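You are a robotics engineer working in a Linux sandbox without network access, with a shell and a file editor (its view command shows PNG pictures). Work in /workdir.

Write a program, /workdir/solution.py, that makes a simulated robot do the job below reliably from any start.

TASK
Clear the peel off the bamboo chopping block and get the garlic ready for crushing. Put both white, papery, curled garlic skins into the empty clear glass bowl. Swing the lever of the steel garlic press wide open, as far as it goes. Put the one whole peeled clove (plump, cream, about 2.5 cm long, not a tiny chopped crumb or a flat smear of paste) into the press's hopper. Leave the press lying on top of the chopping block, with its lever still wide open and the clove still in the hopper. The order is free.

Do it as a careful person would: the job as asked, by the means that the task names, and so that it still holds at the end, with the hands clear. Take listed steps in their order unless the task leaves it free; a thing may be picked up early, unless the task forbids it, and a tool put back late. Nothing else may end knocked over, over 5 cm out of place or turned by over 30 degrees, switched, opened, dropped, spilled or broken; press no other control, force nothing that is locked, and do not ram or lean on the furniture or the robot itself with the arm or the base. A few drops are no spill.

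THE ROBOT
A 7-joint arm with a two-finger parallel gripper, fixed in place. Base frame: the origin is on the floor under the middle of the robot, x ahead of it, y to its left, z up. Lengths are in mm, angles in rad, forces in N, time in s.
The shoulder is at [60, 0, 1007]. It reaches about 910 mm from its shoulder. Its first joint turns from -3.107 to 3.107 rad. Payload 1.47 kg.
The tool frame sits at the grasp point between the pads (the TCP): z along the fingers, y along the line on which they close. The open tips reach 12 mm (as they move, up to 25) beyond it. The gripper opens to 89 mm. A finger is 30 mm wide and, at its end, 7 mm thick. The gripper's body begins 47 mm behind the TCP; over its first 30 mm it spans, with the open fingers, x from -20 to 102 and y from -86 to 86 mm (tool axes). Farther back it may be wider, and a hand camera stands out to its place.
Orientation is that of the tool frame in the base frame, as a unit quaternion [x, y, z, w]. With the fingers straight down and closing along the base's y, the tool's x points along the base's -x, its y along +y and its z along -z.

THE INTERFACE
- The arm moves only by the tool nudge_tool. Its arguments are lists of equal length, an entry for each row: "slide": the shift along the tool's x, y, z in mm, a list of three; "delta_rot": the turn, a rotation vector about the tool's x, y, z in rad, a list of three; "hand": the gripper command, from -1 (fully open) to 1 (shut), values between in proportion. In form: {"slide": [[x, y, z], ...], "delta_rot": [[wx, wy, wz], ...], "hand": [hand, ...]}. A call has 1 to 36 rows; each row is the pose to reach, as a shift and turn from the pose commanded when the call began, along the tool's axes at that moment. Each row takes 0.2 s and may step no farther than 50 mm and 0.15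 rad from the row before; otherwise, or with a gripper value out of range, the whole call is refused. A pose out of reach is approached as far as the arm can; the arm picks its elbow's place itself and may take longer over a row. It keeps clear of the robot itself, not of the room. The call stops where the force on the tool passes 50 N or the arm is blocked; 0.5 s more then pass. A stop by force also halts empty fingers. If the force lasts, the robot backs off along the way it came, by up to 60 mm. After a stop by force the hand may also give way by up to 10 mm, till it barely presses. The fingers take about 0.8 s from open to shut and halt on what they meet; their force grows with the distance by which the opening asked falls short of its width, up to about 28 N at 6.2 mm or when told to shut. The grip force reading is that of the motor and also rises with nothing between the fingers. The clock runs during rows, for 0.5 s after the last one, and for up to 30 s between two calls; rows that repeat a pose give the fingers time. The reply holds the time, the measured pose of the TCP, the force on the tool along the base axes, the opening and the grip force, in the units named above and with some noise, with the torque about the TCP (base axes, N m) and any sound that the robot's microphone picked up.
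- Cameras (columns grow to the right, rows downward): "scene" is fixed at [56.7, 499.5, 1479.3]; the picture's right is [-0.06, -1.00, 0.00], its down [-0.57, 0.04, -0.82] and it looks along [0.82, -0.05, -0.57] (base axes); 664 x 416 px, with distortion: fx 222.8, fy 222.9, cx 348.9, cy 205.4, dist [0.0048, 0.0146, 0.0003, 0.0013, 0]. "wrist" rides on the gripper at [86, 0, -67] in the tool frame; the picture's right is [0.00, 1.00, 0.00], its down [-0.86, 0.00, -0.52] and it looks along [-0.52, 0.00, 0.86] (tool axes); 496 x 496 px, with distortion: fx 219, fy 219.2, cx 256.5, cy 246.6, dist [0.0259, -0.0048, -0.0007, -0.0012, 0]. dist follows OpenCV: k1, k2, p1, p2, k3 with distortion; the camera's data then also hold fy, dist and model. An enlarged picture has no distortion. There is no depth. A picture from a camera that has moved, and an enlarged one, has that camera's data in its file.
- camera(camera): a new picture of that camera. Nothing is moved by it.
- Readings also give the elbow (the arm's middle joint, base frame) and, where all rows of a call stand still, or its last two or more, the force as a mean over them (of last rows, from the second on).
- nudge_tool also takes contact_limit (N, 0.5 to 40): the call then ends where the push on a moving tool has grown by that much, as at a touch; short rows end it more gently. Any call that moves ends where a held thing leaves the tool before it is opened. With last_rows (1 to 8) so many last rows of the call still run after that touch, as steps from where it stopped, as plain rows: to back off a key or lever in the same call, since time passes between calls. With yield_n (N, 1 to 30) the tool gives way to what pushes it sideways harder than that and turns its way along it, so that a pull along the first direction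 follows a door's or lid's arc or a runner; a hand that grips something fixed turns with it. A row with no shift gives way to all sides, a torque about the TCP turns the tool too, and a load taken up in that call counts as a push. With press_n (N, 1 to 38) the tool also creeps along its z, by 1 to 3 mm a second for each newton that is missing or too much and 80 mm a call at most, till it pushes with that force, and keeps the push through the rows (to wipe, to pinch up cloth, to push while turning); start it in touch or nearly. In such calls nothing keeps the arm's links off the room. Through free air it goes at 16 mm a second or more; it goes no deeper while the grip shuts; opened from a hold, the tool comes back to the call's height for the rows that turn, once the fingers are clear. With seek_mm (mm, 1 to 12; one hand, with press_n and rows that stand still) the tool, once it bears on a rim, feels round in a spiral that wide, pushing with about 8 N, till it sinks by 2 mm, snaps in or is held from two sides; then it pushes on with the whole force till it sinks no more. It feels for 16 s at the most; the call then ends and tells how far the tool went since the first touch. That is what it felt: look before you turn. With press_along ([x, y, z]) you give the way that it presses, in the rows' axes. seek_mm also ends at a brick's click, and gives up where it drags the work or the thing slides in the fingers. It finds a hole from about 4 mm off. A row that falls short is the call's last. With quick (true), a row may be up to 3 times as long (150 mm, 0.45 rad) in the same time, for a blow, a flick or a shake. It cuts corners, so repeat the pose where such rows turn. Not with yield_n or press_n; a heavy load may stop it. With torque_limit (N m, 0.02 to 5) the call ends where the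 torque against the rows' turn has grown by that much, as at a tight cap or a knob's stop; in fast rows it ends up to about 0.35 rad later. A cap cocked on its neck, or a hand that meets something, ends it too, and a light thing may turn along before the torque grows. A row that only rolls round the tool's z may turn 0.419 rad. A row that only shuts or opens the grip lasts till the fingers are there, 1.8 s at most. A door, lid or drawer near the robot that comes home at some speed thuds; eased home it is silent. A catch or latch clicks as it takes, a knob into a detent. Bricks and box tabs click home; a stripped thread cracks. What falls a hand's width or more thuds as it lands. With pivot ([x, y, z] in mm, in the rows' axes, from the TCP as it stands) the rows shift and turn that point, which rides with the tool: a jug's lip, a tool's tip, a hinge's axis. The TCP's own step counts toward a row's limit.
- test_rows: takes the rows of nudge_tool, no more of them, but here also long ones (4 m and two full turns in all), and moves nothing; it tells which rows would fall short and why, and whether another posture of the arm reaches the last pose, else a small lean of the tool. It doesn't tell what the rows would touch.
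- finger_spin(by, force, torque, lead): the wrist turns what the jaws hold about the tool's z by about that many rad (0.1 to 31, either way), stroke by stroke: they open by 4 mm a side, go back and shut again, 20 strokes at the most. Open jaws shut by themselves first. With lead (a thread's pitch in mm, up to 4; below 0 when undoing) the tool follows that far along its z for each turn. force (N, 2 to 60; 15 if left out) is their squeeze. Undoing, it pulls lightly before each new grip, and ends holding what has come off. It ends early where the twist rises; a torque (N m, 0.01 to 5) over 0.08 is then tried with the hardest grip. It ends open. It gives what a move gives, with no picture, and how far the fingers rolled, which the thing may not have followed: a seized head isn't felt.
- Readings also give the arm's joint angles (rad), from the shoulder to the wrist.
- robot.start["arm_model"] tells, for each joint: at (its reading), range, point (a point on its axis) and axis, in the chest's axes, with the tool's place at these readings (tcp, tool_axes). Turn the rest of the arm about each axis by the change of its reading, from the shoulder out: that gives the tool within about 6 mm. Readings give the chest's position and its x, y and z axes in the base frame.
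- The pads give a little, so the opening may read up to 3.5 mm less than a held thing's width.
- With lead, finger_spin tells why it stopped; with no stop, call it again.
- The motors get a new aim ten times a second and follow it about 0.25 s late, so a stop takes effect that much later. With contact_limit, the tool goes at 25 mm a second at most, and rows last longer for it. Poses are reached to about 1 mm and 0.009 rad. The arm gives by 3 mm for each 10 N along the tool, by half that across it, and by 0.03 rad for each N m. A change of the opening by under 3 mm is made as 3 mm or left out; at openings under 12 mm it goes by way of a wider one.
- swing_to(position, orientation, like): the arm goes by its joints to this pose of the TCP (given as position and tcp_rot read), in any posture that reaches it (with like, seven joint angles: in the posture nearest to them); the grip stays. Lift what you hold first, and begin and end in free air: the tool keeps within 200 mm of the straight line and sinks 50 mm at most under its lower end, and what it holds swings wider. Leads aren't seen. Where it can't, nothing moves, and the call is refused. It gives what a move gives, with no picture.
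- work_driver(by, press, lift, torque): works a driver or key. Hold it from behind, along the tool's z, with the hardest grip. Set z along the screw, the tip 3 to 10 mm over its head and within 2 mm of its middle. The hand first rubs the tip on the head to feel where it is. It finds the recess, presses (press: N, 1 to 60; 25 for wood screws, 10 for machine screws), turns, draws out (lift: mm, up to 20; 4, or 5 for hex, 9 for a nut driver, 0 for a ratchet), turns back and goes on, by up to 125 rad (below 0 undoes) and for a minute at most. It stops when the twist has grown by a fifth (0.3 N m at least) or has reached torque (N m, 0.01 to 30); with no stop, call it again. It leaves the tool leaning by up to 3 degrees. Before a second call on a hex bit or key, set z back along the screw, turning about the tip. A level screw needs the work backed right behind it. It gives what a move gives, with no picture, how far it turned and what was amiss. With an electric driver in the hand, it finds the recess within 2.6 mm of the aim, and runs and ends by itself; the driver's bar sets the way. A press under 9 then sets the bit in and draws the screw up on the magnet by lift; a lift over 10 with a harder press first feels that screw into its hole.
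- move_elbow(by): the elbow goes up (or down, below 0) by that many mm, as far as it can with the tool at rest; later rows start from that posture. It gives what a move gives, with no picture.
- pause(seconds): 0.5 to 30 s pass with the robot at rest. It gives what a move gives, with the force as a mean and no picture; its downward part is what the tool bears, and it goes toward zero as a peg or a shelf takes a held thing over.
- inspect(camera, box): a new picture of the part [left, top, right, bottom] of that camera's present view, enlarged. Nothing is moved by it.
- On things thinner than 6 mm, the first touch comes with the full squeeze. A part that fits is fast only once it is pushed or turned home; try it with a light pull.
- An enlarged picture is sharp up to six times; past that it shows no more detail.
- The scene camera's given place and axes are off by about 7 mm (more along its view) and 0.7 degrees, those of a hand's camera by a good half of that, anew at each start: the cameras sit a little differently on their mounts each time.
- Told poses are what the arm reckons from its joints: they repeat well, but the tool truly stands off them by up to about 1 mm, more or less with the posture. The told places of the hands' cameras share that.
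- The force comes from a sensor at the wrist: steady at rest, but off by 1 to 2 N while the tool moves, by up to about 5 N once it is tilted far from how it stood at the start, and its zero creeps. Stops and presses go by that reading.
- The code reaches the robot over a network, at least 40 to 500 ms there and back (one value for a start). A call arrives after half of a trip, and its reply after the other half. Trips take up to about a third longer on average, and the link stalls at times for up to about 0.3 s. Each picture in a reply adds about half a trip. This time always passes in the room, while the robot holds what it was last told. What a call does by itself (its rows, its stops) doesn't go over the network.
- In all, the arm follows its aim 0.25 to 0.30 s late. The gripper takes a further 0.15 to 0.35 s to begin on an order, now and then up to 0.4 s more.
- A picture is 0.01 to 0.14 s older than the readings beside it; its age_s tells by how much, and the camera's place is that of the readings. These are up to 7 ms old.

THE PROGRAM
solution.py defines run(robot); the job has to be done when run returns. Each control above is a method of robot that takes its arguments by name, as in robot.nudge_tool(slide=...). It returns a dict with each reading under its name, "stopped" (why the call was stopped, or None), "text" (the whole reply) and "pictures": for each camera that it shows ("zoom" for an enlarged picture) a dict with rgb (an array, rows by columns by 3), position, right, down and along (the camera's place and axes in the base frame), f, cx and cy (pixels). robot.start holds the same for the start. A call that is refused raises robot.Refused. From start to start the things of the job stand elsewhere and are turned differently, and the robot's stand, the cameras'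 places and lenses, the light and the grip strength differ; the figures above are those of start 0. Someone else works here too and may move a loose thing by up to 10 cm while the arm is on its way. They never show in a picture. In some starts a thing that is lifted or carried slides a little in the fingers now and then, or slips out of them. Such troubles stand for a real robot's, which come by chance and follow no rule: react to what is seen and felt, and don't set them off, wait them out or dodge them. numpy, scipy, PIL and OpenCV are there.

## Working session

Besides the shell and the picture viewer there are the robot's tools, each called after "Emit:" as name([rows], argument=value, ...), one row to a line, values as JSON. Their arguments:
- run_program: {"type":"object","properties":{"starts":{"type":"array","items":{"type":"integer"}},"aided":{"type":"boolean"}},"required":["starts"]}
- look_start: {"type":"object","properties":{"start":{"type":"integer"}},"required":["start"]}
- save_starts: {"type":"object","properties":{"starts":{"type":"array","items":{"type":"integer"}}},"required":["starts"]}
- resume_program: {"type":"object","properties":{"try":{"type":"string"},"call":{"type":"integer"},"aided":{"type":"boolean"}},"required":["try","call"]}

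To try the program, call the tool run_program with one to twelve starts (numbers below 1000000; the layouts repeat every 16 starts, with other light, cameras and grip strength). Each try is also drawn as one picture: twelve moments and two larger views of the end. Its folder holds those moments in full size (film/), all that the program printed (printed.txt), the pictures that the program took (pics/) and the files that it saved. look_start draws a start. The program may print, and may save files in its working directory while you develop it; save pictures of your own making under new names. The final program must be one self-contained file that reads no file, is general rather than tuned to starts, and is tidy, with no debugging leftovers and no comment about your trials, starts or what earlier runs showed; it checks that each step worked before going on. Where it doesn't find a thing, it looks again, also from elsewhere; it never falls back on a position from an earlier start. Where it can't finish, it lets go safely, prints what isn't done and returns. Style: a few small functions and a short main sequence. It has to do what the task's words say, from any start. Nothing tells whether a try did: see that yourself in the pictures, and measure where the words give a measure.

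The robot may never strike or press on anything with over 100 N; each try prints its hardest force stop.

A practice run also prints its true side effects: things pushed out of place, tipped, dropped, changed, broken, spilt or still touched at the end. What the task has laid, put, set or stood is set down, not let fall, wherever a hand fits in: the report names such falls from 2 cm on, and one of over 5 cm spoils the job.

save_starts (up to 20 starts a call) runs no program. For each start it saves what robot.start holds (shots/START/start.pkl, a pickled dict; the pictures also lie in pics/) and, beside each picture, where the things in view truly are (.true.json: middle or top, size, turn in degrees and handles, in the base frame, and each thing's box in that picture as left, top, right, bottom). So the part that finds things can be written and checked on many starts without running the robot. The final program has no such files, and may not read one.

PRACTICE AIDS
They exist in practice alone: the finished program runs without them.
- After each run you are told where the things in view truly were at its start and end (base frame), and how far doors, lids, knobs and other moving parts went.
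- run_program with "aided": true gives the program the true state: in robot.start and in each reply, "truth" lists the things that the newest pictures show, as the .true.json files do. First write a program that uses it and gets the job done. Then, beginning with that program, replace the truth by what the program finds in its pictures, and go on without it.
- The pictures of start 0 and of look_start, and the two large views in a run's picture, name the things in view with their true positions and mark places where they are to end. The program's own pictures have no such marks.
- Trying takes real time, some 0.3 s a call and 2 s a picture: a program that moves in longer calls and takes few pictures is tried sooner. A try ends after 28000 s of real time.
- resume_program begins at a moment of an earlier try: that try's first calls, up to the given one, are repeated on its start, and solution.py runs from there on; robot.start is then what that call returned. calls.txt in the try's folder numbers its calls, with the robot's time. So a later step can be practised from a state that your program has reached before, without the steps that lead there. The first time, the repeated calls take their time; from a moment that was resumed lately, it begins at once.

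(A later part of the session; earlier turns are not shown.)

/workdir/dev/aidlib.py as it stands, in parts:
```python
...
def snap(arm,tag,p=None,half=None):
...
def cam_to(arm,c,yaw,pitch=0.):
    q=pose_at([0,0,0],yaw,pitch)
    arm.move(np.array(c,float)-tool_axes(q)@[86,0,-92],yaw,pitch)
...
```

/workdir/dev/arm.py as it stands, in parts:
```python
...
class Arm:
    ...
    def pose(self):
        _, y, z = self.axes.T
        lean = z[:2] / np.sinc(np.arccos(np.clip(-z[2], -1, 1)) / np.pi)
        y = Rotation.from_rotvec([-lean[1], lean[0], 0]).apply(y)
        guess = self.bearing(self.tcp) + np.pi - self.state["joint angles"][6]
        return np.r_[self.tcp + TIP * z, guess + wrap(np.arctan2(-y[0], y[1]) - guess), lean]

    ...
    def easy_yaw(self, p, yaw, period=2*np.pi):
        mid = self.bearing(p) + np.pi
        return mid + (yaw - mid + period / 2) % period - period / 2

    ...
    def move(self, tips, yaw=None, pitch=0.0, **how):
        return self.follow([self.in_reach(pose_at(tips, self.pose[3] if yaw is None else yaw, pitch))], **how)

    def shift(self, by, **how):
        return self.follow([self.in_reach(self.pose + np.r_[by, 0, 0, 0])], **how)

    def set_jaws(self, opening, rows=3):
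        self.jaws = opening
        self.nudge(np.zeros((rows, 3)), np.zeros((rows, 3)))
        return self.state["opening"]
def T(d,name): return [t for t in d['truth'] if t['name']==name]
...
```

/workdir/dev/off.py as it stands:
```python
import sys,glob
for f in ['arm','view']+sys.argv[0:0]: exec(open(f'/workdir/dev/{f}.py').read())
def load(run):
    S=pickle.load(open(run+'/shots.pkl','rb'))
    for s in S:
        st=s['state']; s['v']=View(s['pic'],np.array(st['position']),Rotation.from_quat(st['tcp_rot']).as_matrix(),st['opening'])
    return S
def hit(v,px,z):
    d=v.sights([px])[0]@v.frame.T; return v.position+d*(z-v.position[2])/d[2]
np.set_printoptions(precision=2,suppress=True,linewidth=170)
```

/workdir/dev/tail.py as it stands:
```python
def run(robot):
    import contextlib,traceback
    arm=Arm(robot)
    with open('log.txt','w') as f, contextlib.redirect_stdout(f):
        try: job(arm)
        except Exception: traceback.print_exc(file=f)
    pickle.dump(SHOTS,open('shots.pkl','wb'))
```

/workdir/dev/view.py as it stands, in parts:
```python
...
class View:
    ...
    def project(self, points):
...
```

```bash
cd /workdir && cat > dev/exp2.py <<'EOF'
def near(r,name,c): return min(T(r,name),key=lambda x:np.linalg.norm(x['centre']-c))
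def job(arm):
    rng=np.random.default_rng(int(arm.robot.start['position'][0]*10))
    for c,yaw,pit in [([430,220,1330],np.pi,-0.54)]:
        cam_to(arm,c,yaw,pit); r=snap(arm,'survey')
    for t,n in zip(sorted(T(r,'garlic skin'),key=lambda t:-t['size'][1]),(14,4)):
      home=np.array(t['centre']); arm.shift([0,0,40])
      for rep in range(n):
        push=(3,1.5)[rep%2]
        c=np.array(t['centre']); e=rng.uniform(-1,1,3)*[3,3,12]; yaw=arm.easy_yaw(c,np.radians(t['yaw']+e[2]),np.pi); g=np.r_[c[:2]+e[:2],923]
        arm.jaws=33; arm.move(g+[0,0,45],yaw); arm.move(g+[0,0,10],yaw,step=15)
        arm.move(g-[0,0,4],yaw,step=2,contact_limit=2); z0=arm.pose[2]; F0=arm.state['ft_force'][2]
        arm.shift([0,0,-push]); F1=arm.state['ft_force'][2]
        seq=[]
        for tg in np.arange(24+rng.uniform(0,3),6,-3.1):
            o=arm.set_jaws(tg); seq.append((round(float(tg),1),o,arm.state['gripper_force']))
            if o>tg+1.3: break
        z2=arm.pose[2]; F2=arm.state['ft_force'][2]; lean=np.degrees(arm.pose[4:]).round()
        arm.move(g+[0,0,25],yaw,step=10); o2=arm.state['opening']
        t=near(snap(arm,'held',arm.pose[:3],40),'garlic skin',c); ok=t['centre'][2]>938
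        print('RES',push,e.round(),lean,'z',round(z0,1),round(z2,1),'F',F1,F2,seq[-3:],o2,'OK' if ok else 'FAIL',np.array(t['centre'])-c,t['tilt'])
        if ok:
            arm.move(np.r_[home[:2],930],yaw,step=15); arm.move(np.r_[home[:2],919],yaw,step=2,contact_limit=2); arm.set_jaws(32); arm.shift([0,0,40])
            t=near(snap(arm,'down',arm.pose[:3],40),'garlic skin',home)
EOF
cat dev/arm.py dev/aidlib.py dev/exp2.py dev/tail.py > solution.py
```

```text
(no output)
```

Emit:
run_program(starts=[0,6], aided=true)

```text
start 0: the program ran to its end; ended at 287 s after 221 calls; force stops 3, the hardest at 50 N; side effects: garlic press lever was not taken as far as it goes; picture: runs/013_start0/film.png
truly, at the start (base frame, mm): garlic skin middle [738.0, 218.0, 929.0], turned 116.0 degrees; glass scraps bowl middle [709.0, -84.0, 913.0], turned -90.0 degrees; garlic skin middle [574.0, 294.0, 931.0], turned 179.0 degrees; garlic press lever middle [563.0, -265.0, 916.0], turned to -0.0 degrees (shut 0.0, open 140.0); peeled garlic clove middle [617.0, 274.0, 930.0], turned -90.0 degrees; garlic press hopper top [613.0, -237.0, 884.0], turned -151.0 degrees; garlic press middle [558.0, -268.0, 901.0], turned -151.0 degrees; chopping block top top [617.0, 274.0, 923.0], turned -90.0 degrees; garlic paste middle [472.0, 213.0, 925.0]; garlic paste middle [489.0, 252.0, 925.0]
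truly, at the end (base frame, mm): garlic skin middle [740.0, 245.0, 929.0], turned -135.0 degrees; glass scraps bowl middle [709.0, -84.0, 913.0], turned -90.0 degrees; garlic skin middle [573.0, 295.0, 931.0], turned -155.0 degrees; garlic press lever middle [563.0, -265.0, 916.0], turned to -0.0 degrees (shut 0.0, open 140.0); peeled garlic clove middle [617.0, 274.0, 930.0], turned -90.0 degrees; garlic press hopper top [613.0, -237.0, 884.0], turned -151.0 degrees; garlic press middle [558.0, -268.0, 901.0], turned -151.0 degrees; chopping block top top [618.0, 274.0, 923.0], turned -90.0 degrees; crumb of garlic middle [517.0, 298.0, 926.0], turned -90.0 degrees; crumb of garlic middle [516.0, 333.0, 927.0], turned -90.0 degrees; bamboo chopping block middle [618.0, 274.0, 901.0], turned -90.0 degrees; garlic paste middle [489.0, 252.0, 925.0]; garlic paste middle [460.0, 281.0, 924.0]; garlic paste middle [472.0, 213.0, 925.0]; crumb of garlic middle [502.0, 168.0, 925.0], turned -90.0 degrees; saucer middle [895.0, 265.0, 890.0], turned -90.0 degrees
truly, parts that move: garlic press lever turns from 0 (shut) to 140 (open) degrees: -0 at the start, -0 to -0 on the way, -0 at the end

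start 6: the program ran to its end; ended at 325 s after 266 calls; force stops 0; side effects: garlic press lever was not taken as far as it goes; picture: runs/013_start6/film.png
truly, at the start (base frame, mm): garlic skin middle [535.0, 63.0, 929.0], turned -13.0 degrees; glass scraps bowl middle [566.0, -281.0, 913.0], turned -179.0 degrees; garlic skin middle [664.0, -18.0, 931.0], turned 52.0 degrees; garlic press lever middle [407.0, -327.0, 916.0], turned to -0.0 degrees (shut 0.0, open 140.0); peeled garlic clove middle [517.0, 174.0, 930.0], turned -90.0 degrees; garlic press hopper top [423.0, -272.0, 885.0], turned -107.0 degrees; garlic press middle [405.0, -333.0, 901.0], turned -107.0 degrees; chopping block top top [518.0, 174.0, 923.0], turned -90.0 degrees
truly, at the end (base frame, mm): garlic skin middle [534.0, 62.0, 929.0], turned 16.0 degrees; glass scraps bowl middle [566.0, -281.0, 913.0], turned -179.0 degrees; garlic skin middle [663.0, -20.0, 931.0], turned 67.0 degrees; garlic press lever middle [407.0, -327.0, 916.0], turned to -0.0 degrees (shut 0.0, open 140.0); garlic press hopper top [423.0, -272.0, 885.0], turned -107.0 degrees; garlic press middle [405.0, -333.0, 901.0], turned -107.0 degrees; chopping block top top [518.0, 174.0, 923.0], turned -90.0 degrees; saucer middle [795.0, 165.0, 890.0], turned -90.0 degrees; silicone spatula middle [745.0, -270.0, 886.0], turned 91.0 degrees; egg middle [904.0, -8.0, 904.0], turned -100.0 degrees; bamboo chopping block middle [518.0, 174.0, 901.0], turned -90.0 degrees; egg middle [904.0, 45.0, 904.0], turned -102.0 degrees; egg dish middle [935.0, 10.0, 894.0], turned -90.0 degrees; egg middle [970.0, -9.0, 904.0], turned -103.0 degrees; egg middle [971.0, 45.0, 904.0], turned -103.0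 degrees; garlic paste middle [372.0, 113.0, 925.0]
truly, parts that move: garlic press lever turns from 0 (shut) to 140 (open) degrees: -0 at the start, -0 to -0 on the way, -0 at the end
```

```bash
cd /workdir && for s in 0 6; do grep -vE "STOP.*changed" runs/013_start$s/log.txt; done
```

```text
RES 3 [-0. -3. -2.] [4. 2.] z 925.1 925.4 F 3.6 5.1 [(25.1, 25.6, 0.9), (22.0, 22.0, 1.2), (18.9, 20.4, 4.3)] 20.4 OK [-1. -1. 21.] 6
   STOP row 2: the force on the tool passed i [  1.5   0.7 -15.8]
RES 1.5 [-0.  2.  3.] [5. 2.] z 925.6 928.2 F 1.8 5.7 [(18.1, 17.6, 1.7), (15.0, 15.5, 3.4), (11.9, 15.5, 12.1)] 10.8 FAIL [ 9. -4.  0.] 0
   STOP row 2: the force on the tool passed i [ -0.8   0.4 -20.1]
RES 3 [ -2.  -1. -10.] [6. 2.] z 925.8 926.0 F 3.9 5.0 [(22.7, 23.7, 1.0), (19.6, 19.6, 1.0), (16.5, 18.1, 5.1)] 16.0 FAIL [0. 0. 0.] 0
   STOP row 3: the held thing left the tool;  [ 0.4 -0.4 -3.8]
RES 1.5 [-1.  1. -6.] [6. 2.] z 925.8 926.5 F 2.1 3.9 [(19.1, 20.0, 1.1), (16.0, 17.2, 3.0), (12.9, 17.2, 15.0)] 14.0 FAIL [3. 2. 0.] 0
   STOP row 2: the force on the tool passed i [  0.7  -0.  -17.1]
RES 3 [-2. -0. -8.] [6. 2.] z 925.6 927.2 F 3.9 6.1 [(19.0, 19.2, 1.3), (15.9, 17.2, 5.7), (12.8, 16.0, 12.0)] 11.2 FAIL [7. 1. 0.] 0
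RES 1.5 [  2.   2. -11.] [8. 3.] z 926.2 926.3 F 1.9 4.5 [(22.6, 22.8, 1.0), (19.5, 20.0, 1.0), (16.4, 19.2, 7.7)] 19.2 OK [ 2.  1. 25.] 31
   STOP row 3: the held thing left the tool;  [-0.   0.7 -9.1]
RES 3 [ -2.   3. -12.] [5. 2.] z 924.7 925.4 F 3.8 6.2 [(21.9, 22.0, 0.3), (18.8, 19.2, 0.5), (15.7, 18.8, 9.8)] 14.0 FAIL [-1.  5.  0.] 0
   STOP row 3: the held thing left the tool;  [-0.3  0.  -3.3]
RES 1.5 [1. 1. 8.] [5. 1.] z 925.2 925.5 F 2.2 4.3 [(22.3, 23.2, 1.7), (19.2, 20.0, 2.2), (16.1, 19.2, 12.6)] 14.8 FAIL [-1.  0.  0.] 0
   STOP row 3: the held thing left the tool;  [ 0.2 -0.7 -5.3]
RES 3 [ 2.  1. -4.] [5. 2.] z 925.0 925.9 F 3.5 5.7 [(22.9, 23.2, 0.4), (19.8, 19.6, 0.6), (16.7, 18.3, 5.5)] 15.5 FAIL [1. 2. 0.] 0
RES 1.5 [-3.  1. -1.] [5. 2.] z 925.1 933.6 F 3.3 2.4 [(12.8, 14.0, 2.7), (9.7, 8.0, 0.1), (6.6, 6.9, 0.2)] 6.9 FAIL [3. 7. 0.] 0
   STOP row 3: the held thing left the tool;  [ -0.   -0.8 -12.1]
RES 3 [2. 0. 8.] [5. 2.] z 925.4 925.6 F 3.0 4.3 [(22.7, 22.8, 0.9), (19.6, 20.0, 0.7), (16.5, 19.2, 11.3)] 15.5 FAIL [1. 1. 0.] 0
   STOP row 3: the held thing left the tool;  [ 0.   0.1 -3.1]
RES 1.5 [  1.   1. -12.] [6. 2.] z 925.2 925.8 F 1.8 3.5 [(23.4, 23.2, 1.3), (20.3, 20.4, 0.6), (17.2, 18.8, 3.4)] 17.2 FAIL [-1.  3.  0.] 0
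RES 3 [-3.  0. -9.] [6. 2.] z 925.0 931.4 F 3.5 -0.3 [(17.6, 18.8, 2.2), (14.5, 14.8, 5.0), (11.4, 14.0, 0.1)] 11.6 FAIL [2. 4. 0.] 0
   STOP row 3: the held thing left the tool;  [ 0.6 -1.6 -2.6]
RES 1.5 [-1.  0. 10.] [7. 3.] z 926.3 927.1 F 1.7 3.8 [(21.8, 22.0, 0.7), (18.7, 19.2, 0.3), (15.6, 18.1, 10.1)] 23.7 FAIL [-2.  1.  0.] 0
   STOP row 1: the held thing left the tool;  [ -0.1  -0.1 -21.8]
RES 3 [-2. -3. -3.] [0. 0.] z 923.1 923.9 F 4.2 4.5 [(20.1, 20.0, 0.0), (17.0, 17.2, 0.2), (13.9, 15.3, 0.1)] 14.0 FAIL [ 0. -2.  3.] 1
RES 1.5 [ 1.  3. -7.] [ 0. -0.] z 923.6 923.9 F 2.3 3.4 [(18.5, 18.3, 0.6), (15.4, 15.5, 1.1), (12.3, 14.8, 8.0)] 14.8 OK [ 4.  2. 19.] 0
RES 3 [-2. -1. -0.] [0. 0.] z 923.5 923.9 F 4.5 4.9 [(16.6, 16.0, 0.0), (13.5, 14.4, 3.7), (10.4, 14.4, 16.2)] 14.4 OK [-1.  0. 21.] 2
RES 1.5 [-2. -2.  8.] [0. 0.] z 923.5 924.0 F 1.8 3.9 [(18.0, 17.6, 0.3), (14.9, 14.4, 7.9), (11.8, 14.4, 8.4)] 14.4 OK [-3. -1. 22.] 1
RES 3 [ 2. -2. -3.] [ 0. -0.] z 923.2 923.7 F 5.1 6.0 [(23.2, 23.2, 0.1), (20.1, 20.9, 11.3), (17.0, 20.9, 10.7)] 20.9 OK [-2. -1. 21.] 1
RES 1.5 [-0.  3.  5.] [ 0. -0.] z 923.2 923.7 F 2.2 3.6 [(25.0, 24.8, 0.1), (21.9, 20.9, 7.5), (18.8, 20.9, 6.4)] 20.9 OK [-1.  2. 23.] 2
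   STOP row 3: the held thing left the tool;  [-0.9 -0.4 -3.9]
RES 3 [-3.  1. 12.] [ 0. -0.] z 923.3 923.5 F 4.7 5.9 [(26.1, 25.6, 0.0), (23.0, 23.2, 0.0), (19.9, 27.6, 3.4)] 18.8 FAIL [-2.  0.  0.] 0
RES 1.5 [-0.  0.  6.] [0. 0.] z 923.2 923.7 F 1.8 4.6 [(25.7, 25.2, 0.1), (22.6, 22.8, 0.2), (19.5, 20.9, 4.7)] 20.9 OK [-2.  0. 23.] 1
RES 3 [1. 0. 5.] [0. 0.] z 923.3 923.8 F 5.0 5.9 [(24.1, 22.4, 0.1), (21.0, 20.4, 11.5), (17.9, 20.4, 6.6)] 20.4 OK [-1.  0. 21.] 1
RES 1.5 [3. 2. 5.] [0. 0.] z 923.1 923.5 F 2.1 4.1 [(23.7, 23.9, 0.0), (20.6, 20.9, 9.7), (17.5, 20.4, 9.0)] 20.4 OK [ 0.  1. 23.] 1
RES 3 [ 0.  2. -8.] [ 0. -0.] z 923.1 923.5 F 5.5 5.3 [(23.4, 23.2, 0.0), (20.3, 20.9, 0.9), (17.2, 20.4, 9.6)] 20.4 OK [-2.  1. 22.] 5
RES 1.5 [-2. -0. -9.] [ 0. -0.] z 923.1 923.5 F 2.0 4.1 [(24.7, 25.2, 0.8), (21.6, 20.4, 6.1), (18.5, 20.4, 6.6)] 20.4 OK [-1. -1. 23.] 1
RES 3 [ 2. -1. -9.] [ 0. -0.] z 923.2 923.6 F 5.4 4.9 [(23.0, 23.2, 0.0), (19.9, 20.4, 10.1), (16.8, 20.4, 10.3)] 20.4 OK [-1. -1. 22.] 1
RES 1.5 [-3.  2.  5.] [0. 0.] z 923.3 923.8 F 2.1 4.2 [(23.5, 23.7, 0.1), (20.4, 21.1, 0.7), (17.3, 20.9, 11.4)] 20.9 OK [-1.  3. 23.] 0
RES 3 [ 3. -3.  8.] [0. 0.] z 923.4 923.6 F 4.6 5.4 [(25.6, 26.0, 0.4), (22.5, 22.8, 0.1), (19.4, 20.9, 4.0)] 20.9 OK [ 0. -4. 22.] 0
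RES 1.5 [-1.  2.  8.] [0. 0.] z 923.1 923.6 F 2.0 5.5 [(23.7, 23.7, 0.2), (20.6, 20.9, 10.2), (17.5, 20.9, 9.9)] 20.9 OK [-2.  3. 23.] 0
   STOP  [-1.9 -0.7 -5. ]
RES 3 [ 2. -2.  1.] [ 1. -0.] z 923.1 925.1 F 5.0 6.8 [(22.8, 23.2, 0.8), (19.7, 20.9, 2.6), (16.6, 18.8, 8.3)] 19.2 OK [-3. -6. 21.] 21
RES 1.5 [1. 0. 3.] [0. 0.] z 923.2 923.6 F 2.0 4.2 [(25.4, 25.2, 0.6), (22.3, 22.4, 0.0), (19.2, 20.9, 6.1)] 20.9 OK [-1. -1. 23.] 0
RES 3 [-2.  0.  9.] [ 0. -0.] z 923.0 923.5 F 4.1 7.2 [(19.5, 18.8, 0.0), (16.4, 16.0, 0.3), (13.3, 16.0, 9.1)] 16.0 OK [-3. -1. 21.] 1
RES 1.5 [-2. -3. -2.] [0. 0.] z 923.3 923.6 F 1.8 3.9 [(20.3, 20.0, 0.1), (17.2, 17.2, 1.0), (14.1, 15.5, 4.7)] 15.5 OK [-1. -1. 23.] 2
RES 3 [-2. -1. -6.] [0. 0.] z 923.3 923.8 F 3.9 4.2 [(18.9, 18.3, 0.7), (15.8, 16.4, 2.0), (12.7, 14.8, 5.8)] 14.8 OK [-2. -1. 21.] 1
RES 1.5 [ 1.  0. -1.] [0. 0.] z 923.3 923.8 F 1.6 3.8 [(19.1, 18.3, 0.1), (16.0, 15.5, 0.8), (12.9, 14.8, 5.6)] 14.8 OK [ 0. -2. 22.] 0
```

```bash
cd /workdir && cat > dev/multi.py <<'EOF'
import sys,pickle,cv2,numpy as np,glob
runs=sorted(glob.glob(sys.argv[1])); cols=int(sys.argv[2]); size=int(sys.argv[3]); keys=sys.argv[4:]
ims=[]
for r in runs:
  S=pickle.load(open(r+'/shots.pkl','rb'))
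  for k in keys:
    tag,_,n=k.partition(':'); sel=[s for s in S if s['tag']==tag]
    if n: sel=sel[int(n):][:1]
    for s in sel:
        im=cv2.resize(s['pic']['rgb'][...,::-1],(size,size),interpolation=cv2.INTER_AREA); cv2.putText(im,f"{r[-11:]} {s['tag']}",(5,15),0,0.45,(0,255,255)); ims.append(im)
while len(ims)%cols: ims.append(np.zeros_like(ims[0]))
cv2.imwrite('tmp/m.png',np.vstack([np.hstack(ims[i:i+cols]) for i in range(0,len(ims),cols)]))
EOF
python3 dev/multi.py 'runs/011*' 3 496 block
```

```text
(no output)
```

View /workdir/tmp/m.png

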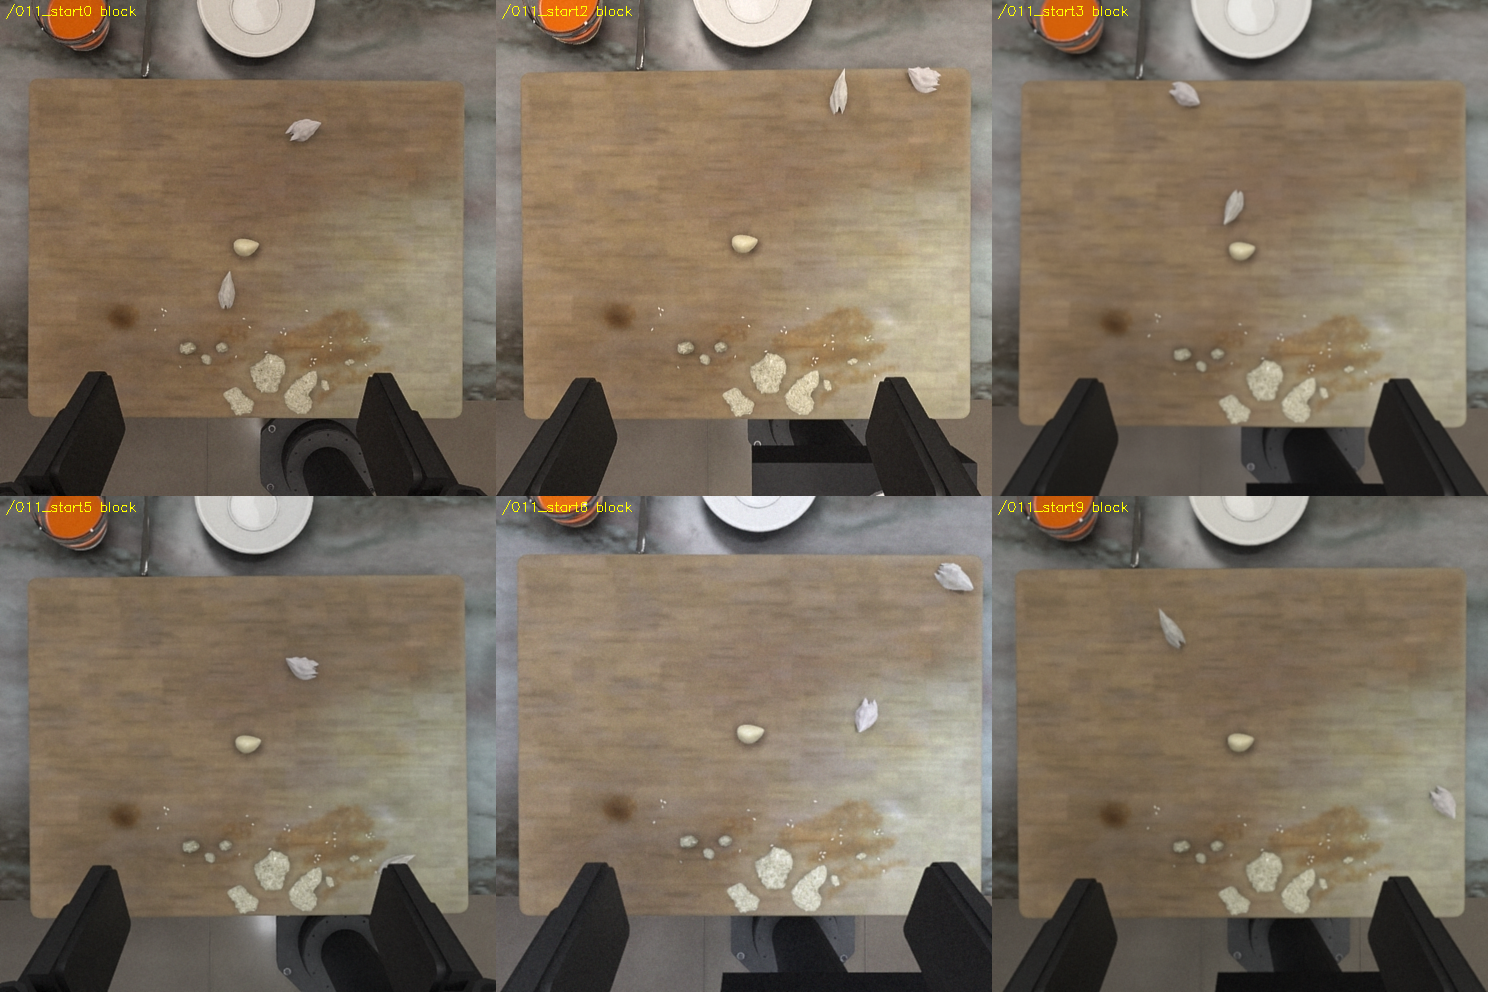

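```bash
cd /workdir && python3 dev/multi.py 'runs/011*' 4 400 survey:0 press:0
```

```text
(no output)
```

View /workdir/tmp/m.png

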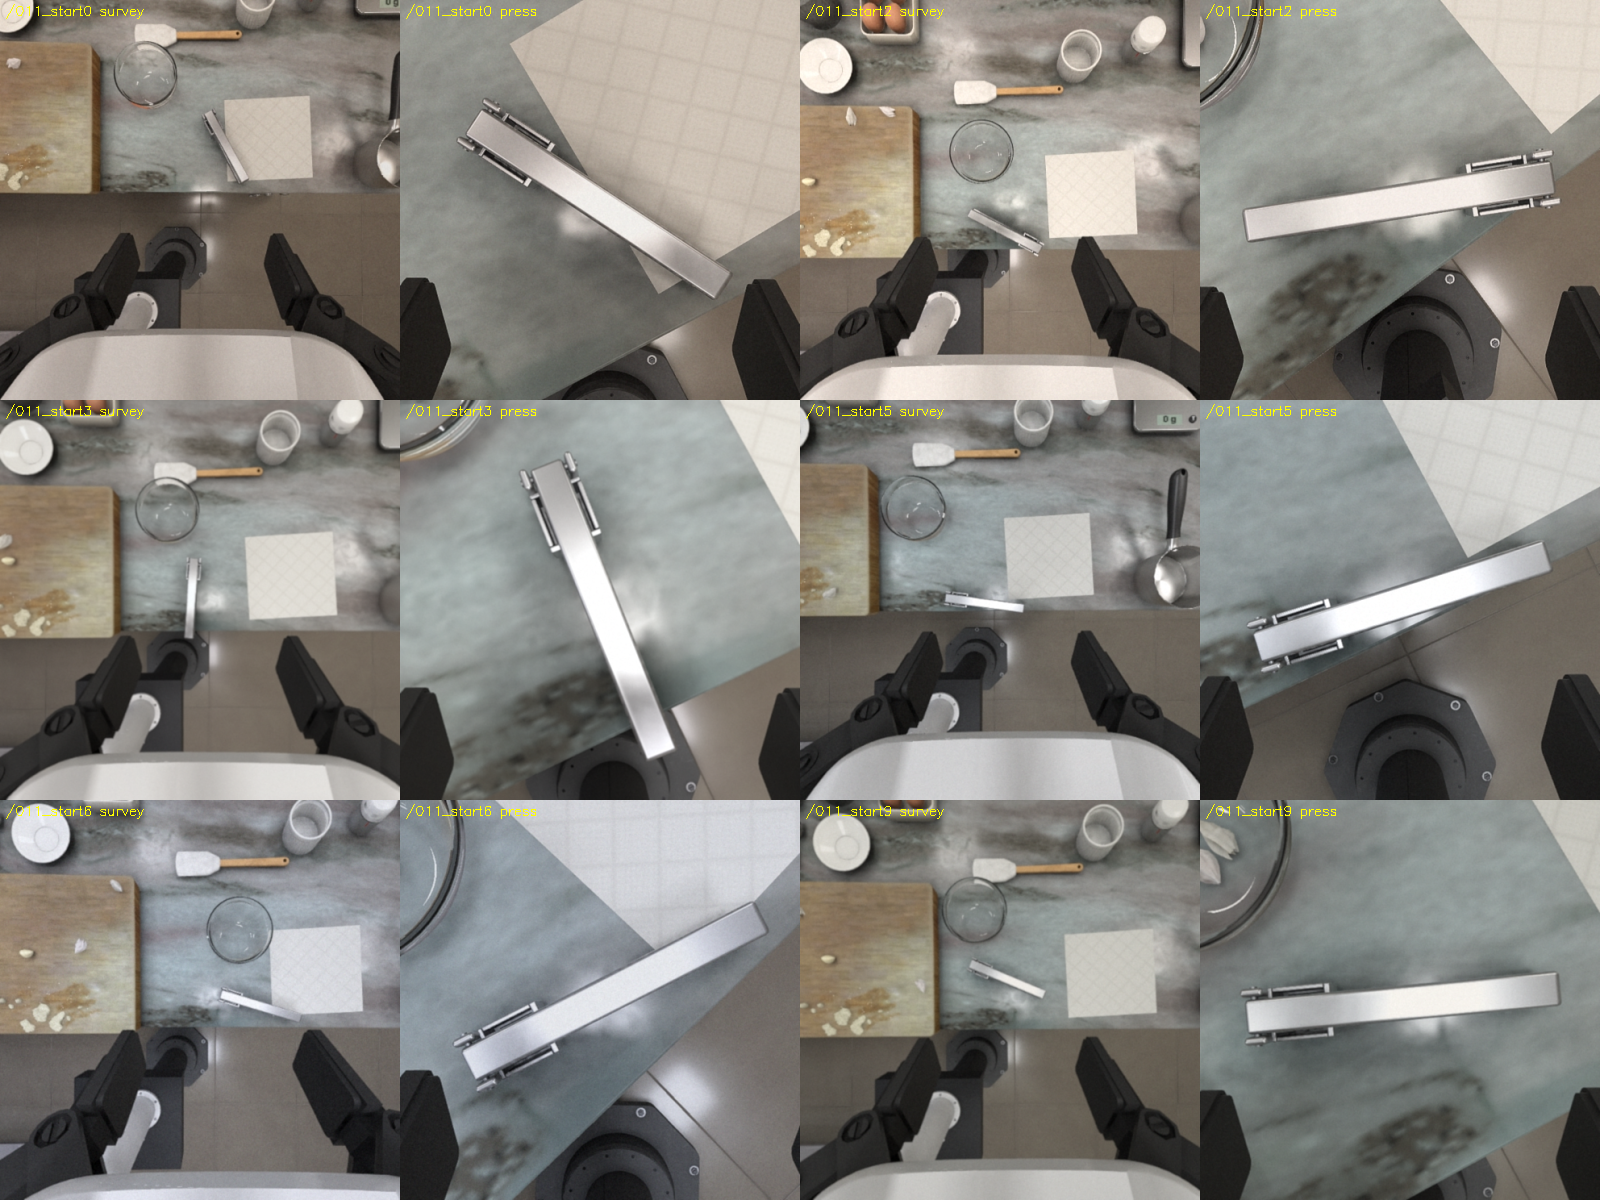

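```bash
cd /workdir && cat > tmp/col.py <<'EOF'
exec(open('dev/off.py').read())
ims=[]
for run in sorted(glob.glob('runs/011*')):
    S=load(run); row=[]
    for tag in ('block','bowl','hover garlic skin','hover peeled garlic clove'):
        s=[s for s in S if s['tag']==tag]
        if not s: row.append(np.zeros((250,750,3),np.uint8)); continue
        s=s[0]; g=np.log(cv2.GaussianBlur(s['pic']['rgb'].astype(np.float32),(0,0),1)+4)
        L=g.mean(2); Y=(g[...,0]+g[...,1])/2-g[...,2]; R=g[...,0]-g[...,1]
        im=np.hstack([cv2.resize(x,(250,250),interpolation=cv2.INTER_AREA) for x in (s['pic']['rgb'][...,::-1],)+tuple(cv2.applyColorMap(np.clip(c,0,255).astype(np.uint8),cv2.COLORMAP_TURBO) for c in ((Y+0.15)*340,(R+0.15)*510))])
        row.append(im)
        if tag=='block':
            for t in s['truth']:
                if t['name'] in('garlic skin','peeled garlic clove','garlic paste'):
                    x,y=s['v'].project(np.array(t['centre'])).astype(int)
                    f=lambda I,r:np.median(I[max(y-r,0):y+r+1,max(x-r,0):x+r+1])
                    print(run[-6:],t['name'][-6:],np.array([f(I,3) for I in (L,Y,R)]),np.array([f(I,3)-f(I,35) for I in (L,Y,R)]))
    ims.append(row)
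cv2.imwrite('tmp/m.png',np.vstack([np.hstack(r[:2]) for r in ims]))
cv2.imwrite('tmp/m2.png',np.vstack([np.hstack(r[2:]) for r in ims]))
EOF
python3 tmp/col.py | grep -v paste;  python3 tmp/col.py | grep paste | awk 'NR%3==0'
```

```text
start0 c skin [4.71 0.29 0.18] [ 0.07 -0.06 -0.03]
start0 c skin [5.12 0.12 0.07] [ 0.43 -0.24 -0.13]
start0  clove [5.17 0.28 0.09] [ 0.5  -0.08 -0.11]
start2 c skin [5.32 0.08 0.07] [ 0.38 -0.16 -0.06]
start2 c skin [5.34 0.1  0.06] [ 0.46 -0.22 -0.11]
start2  clove [5.37 0.24 0.07] [ 0.51 -0.1  -0.11]
start3 c skin [5.25 0.04 0.05] [ 0.47 -0.1  -0.05]
start3 c skin [5.16 0.07 0.03] [ 0.44 -0.23 -0.15]
start3  clove [5.3  0.2  0.05] [ 0.54 -0.1  -0.12]
start5 c skin [5.19 0.02 0.03] [ 0.55 -0.23 -0.11]
start5 c skin [3.84 0.05 0.02] [-1.06 -0.09 -0.  ]
start5  clove [5.26 0.2  0.04] [ 0.54 -0.07 -0.11]
start6 c skin [4.97 0.1  0.04] [-0.09 -0.03 -0.01]
start6 c skin [4.91 0.17 0.11] [-0.02 -0.03 -0.  ]
start6  clove [4.74 0.23 0.13] [-0.17  0.01  0.01]
start9 c skin [5.2  0.03 0.02] [ 0.18 -0.1   0.01]
start9 c skin [5.1  0.06 0.01] [ 0.43 -0.25 -0.14]
start9  clove [5.25 0.2  0.04] [ 0.56 -0.09 -0.11]
start0  paste [5.04 0.22 0.08] [ 0.3  -0.08 -0.05]
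start2  paste [5.28 0.2  0.06] [ 0.33 -0.06 -0.05]
start3  paste [5.21 0.16 0.04] [ 0.33 -0.08 -0.05]
start5  paste [5.1  0.14 0.02] [ 0.31 -0.06 -0.04]
start6  paste [5.35 0.08 0.01] [ 0.32 -0.04 -0.03]
start9  paste [5.14 0.16 0.02] [ 0.32 -0.07 -0.04]
```

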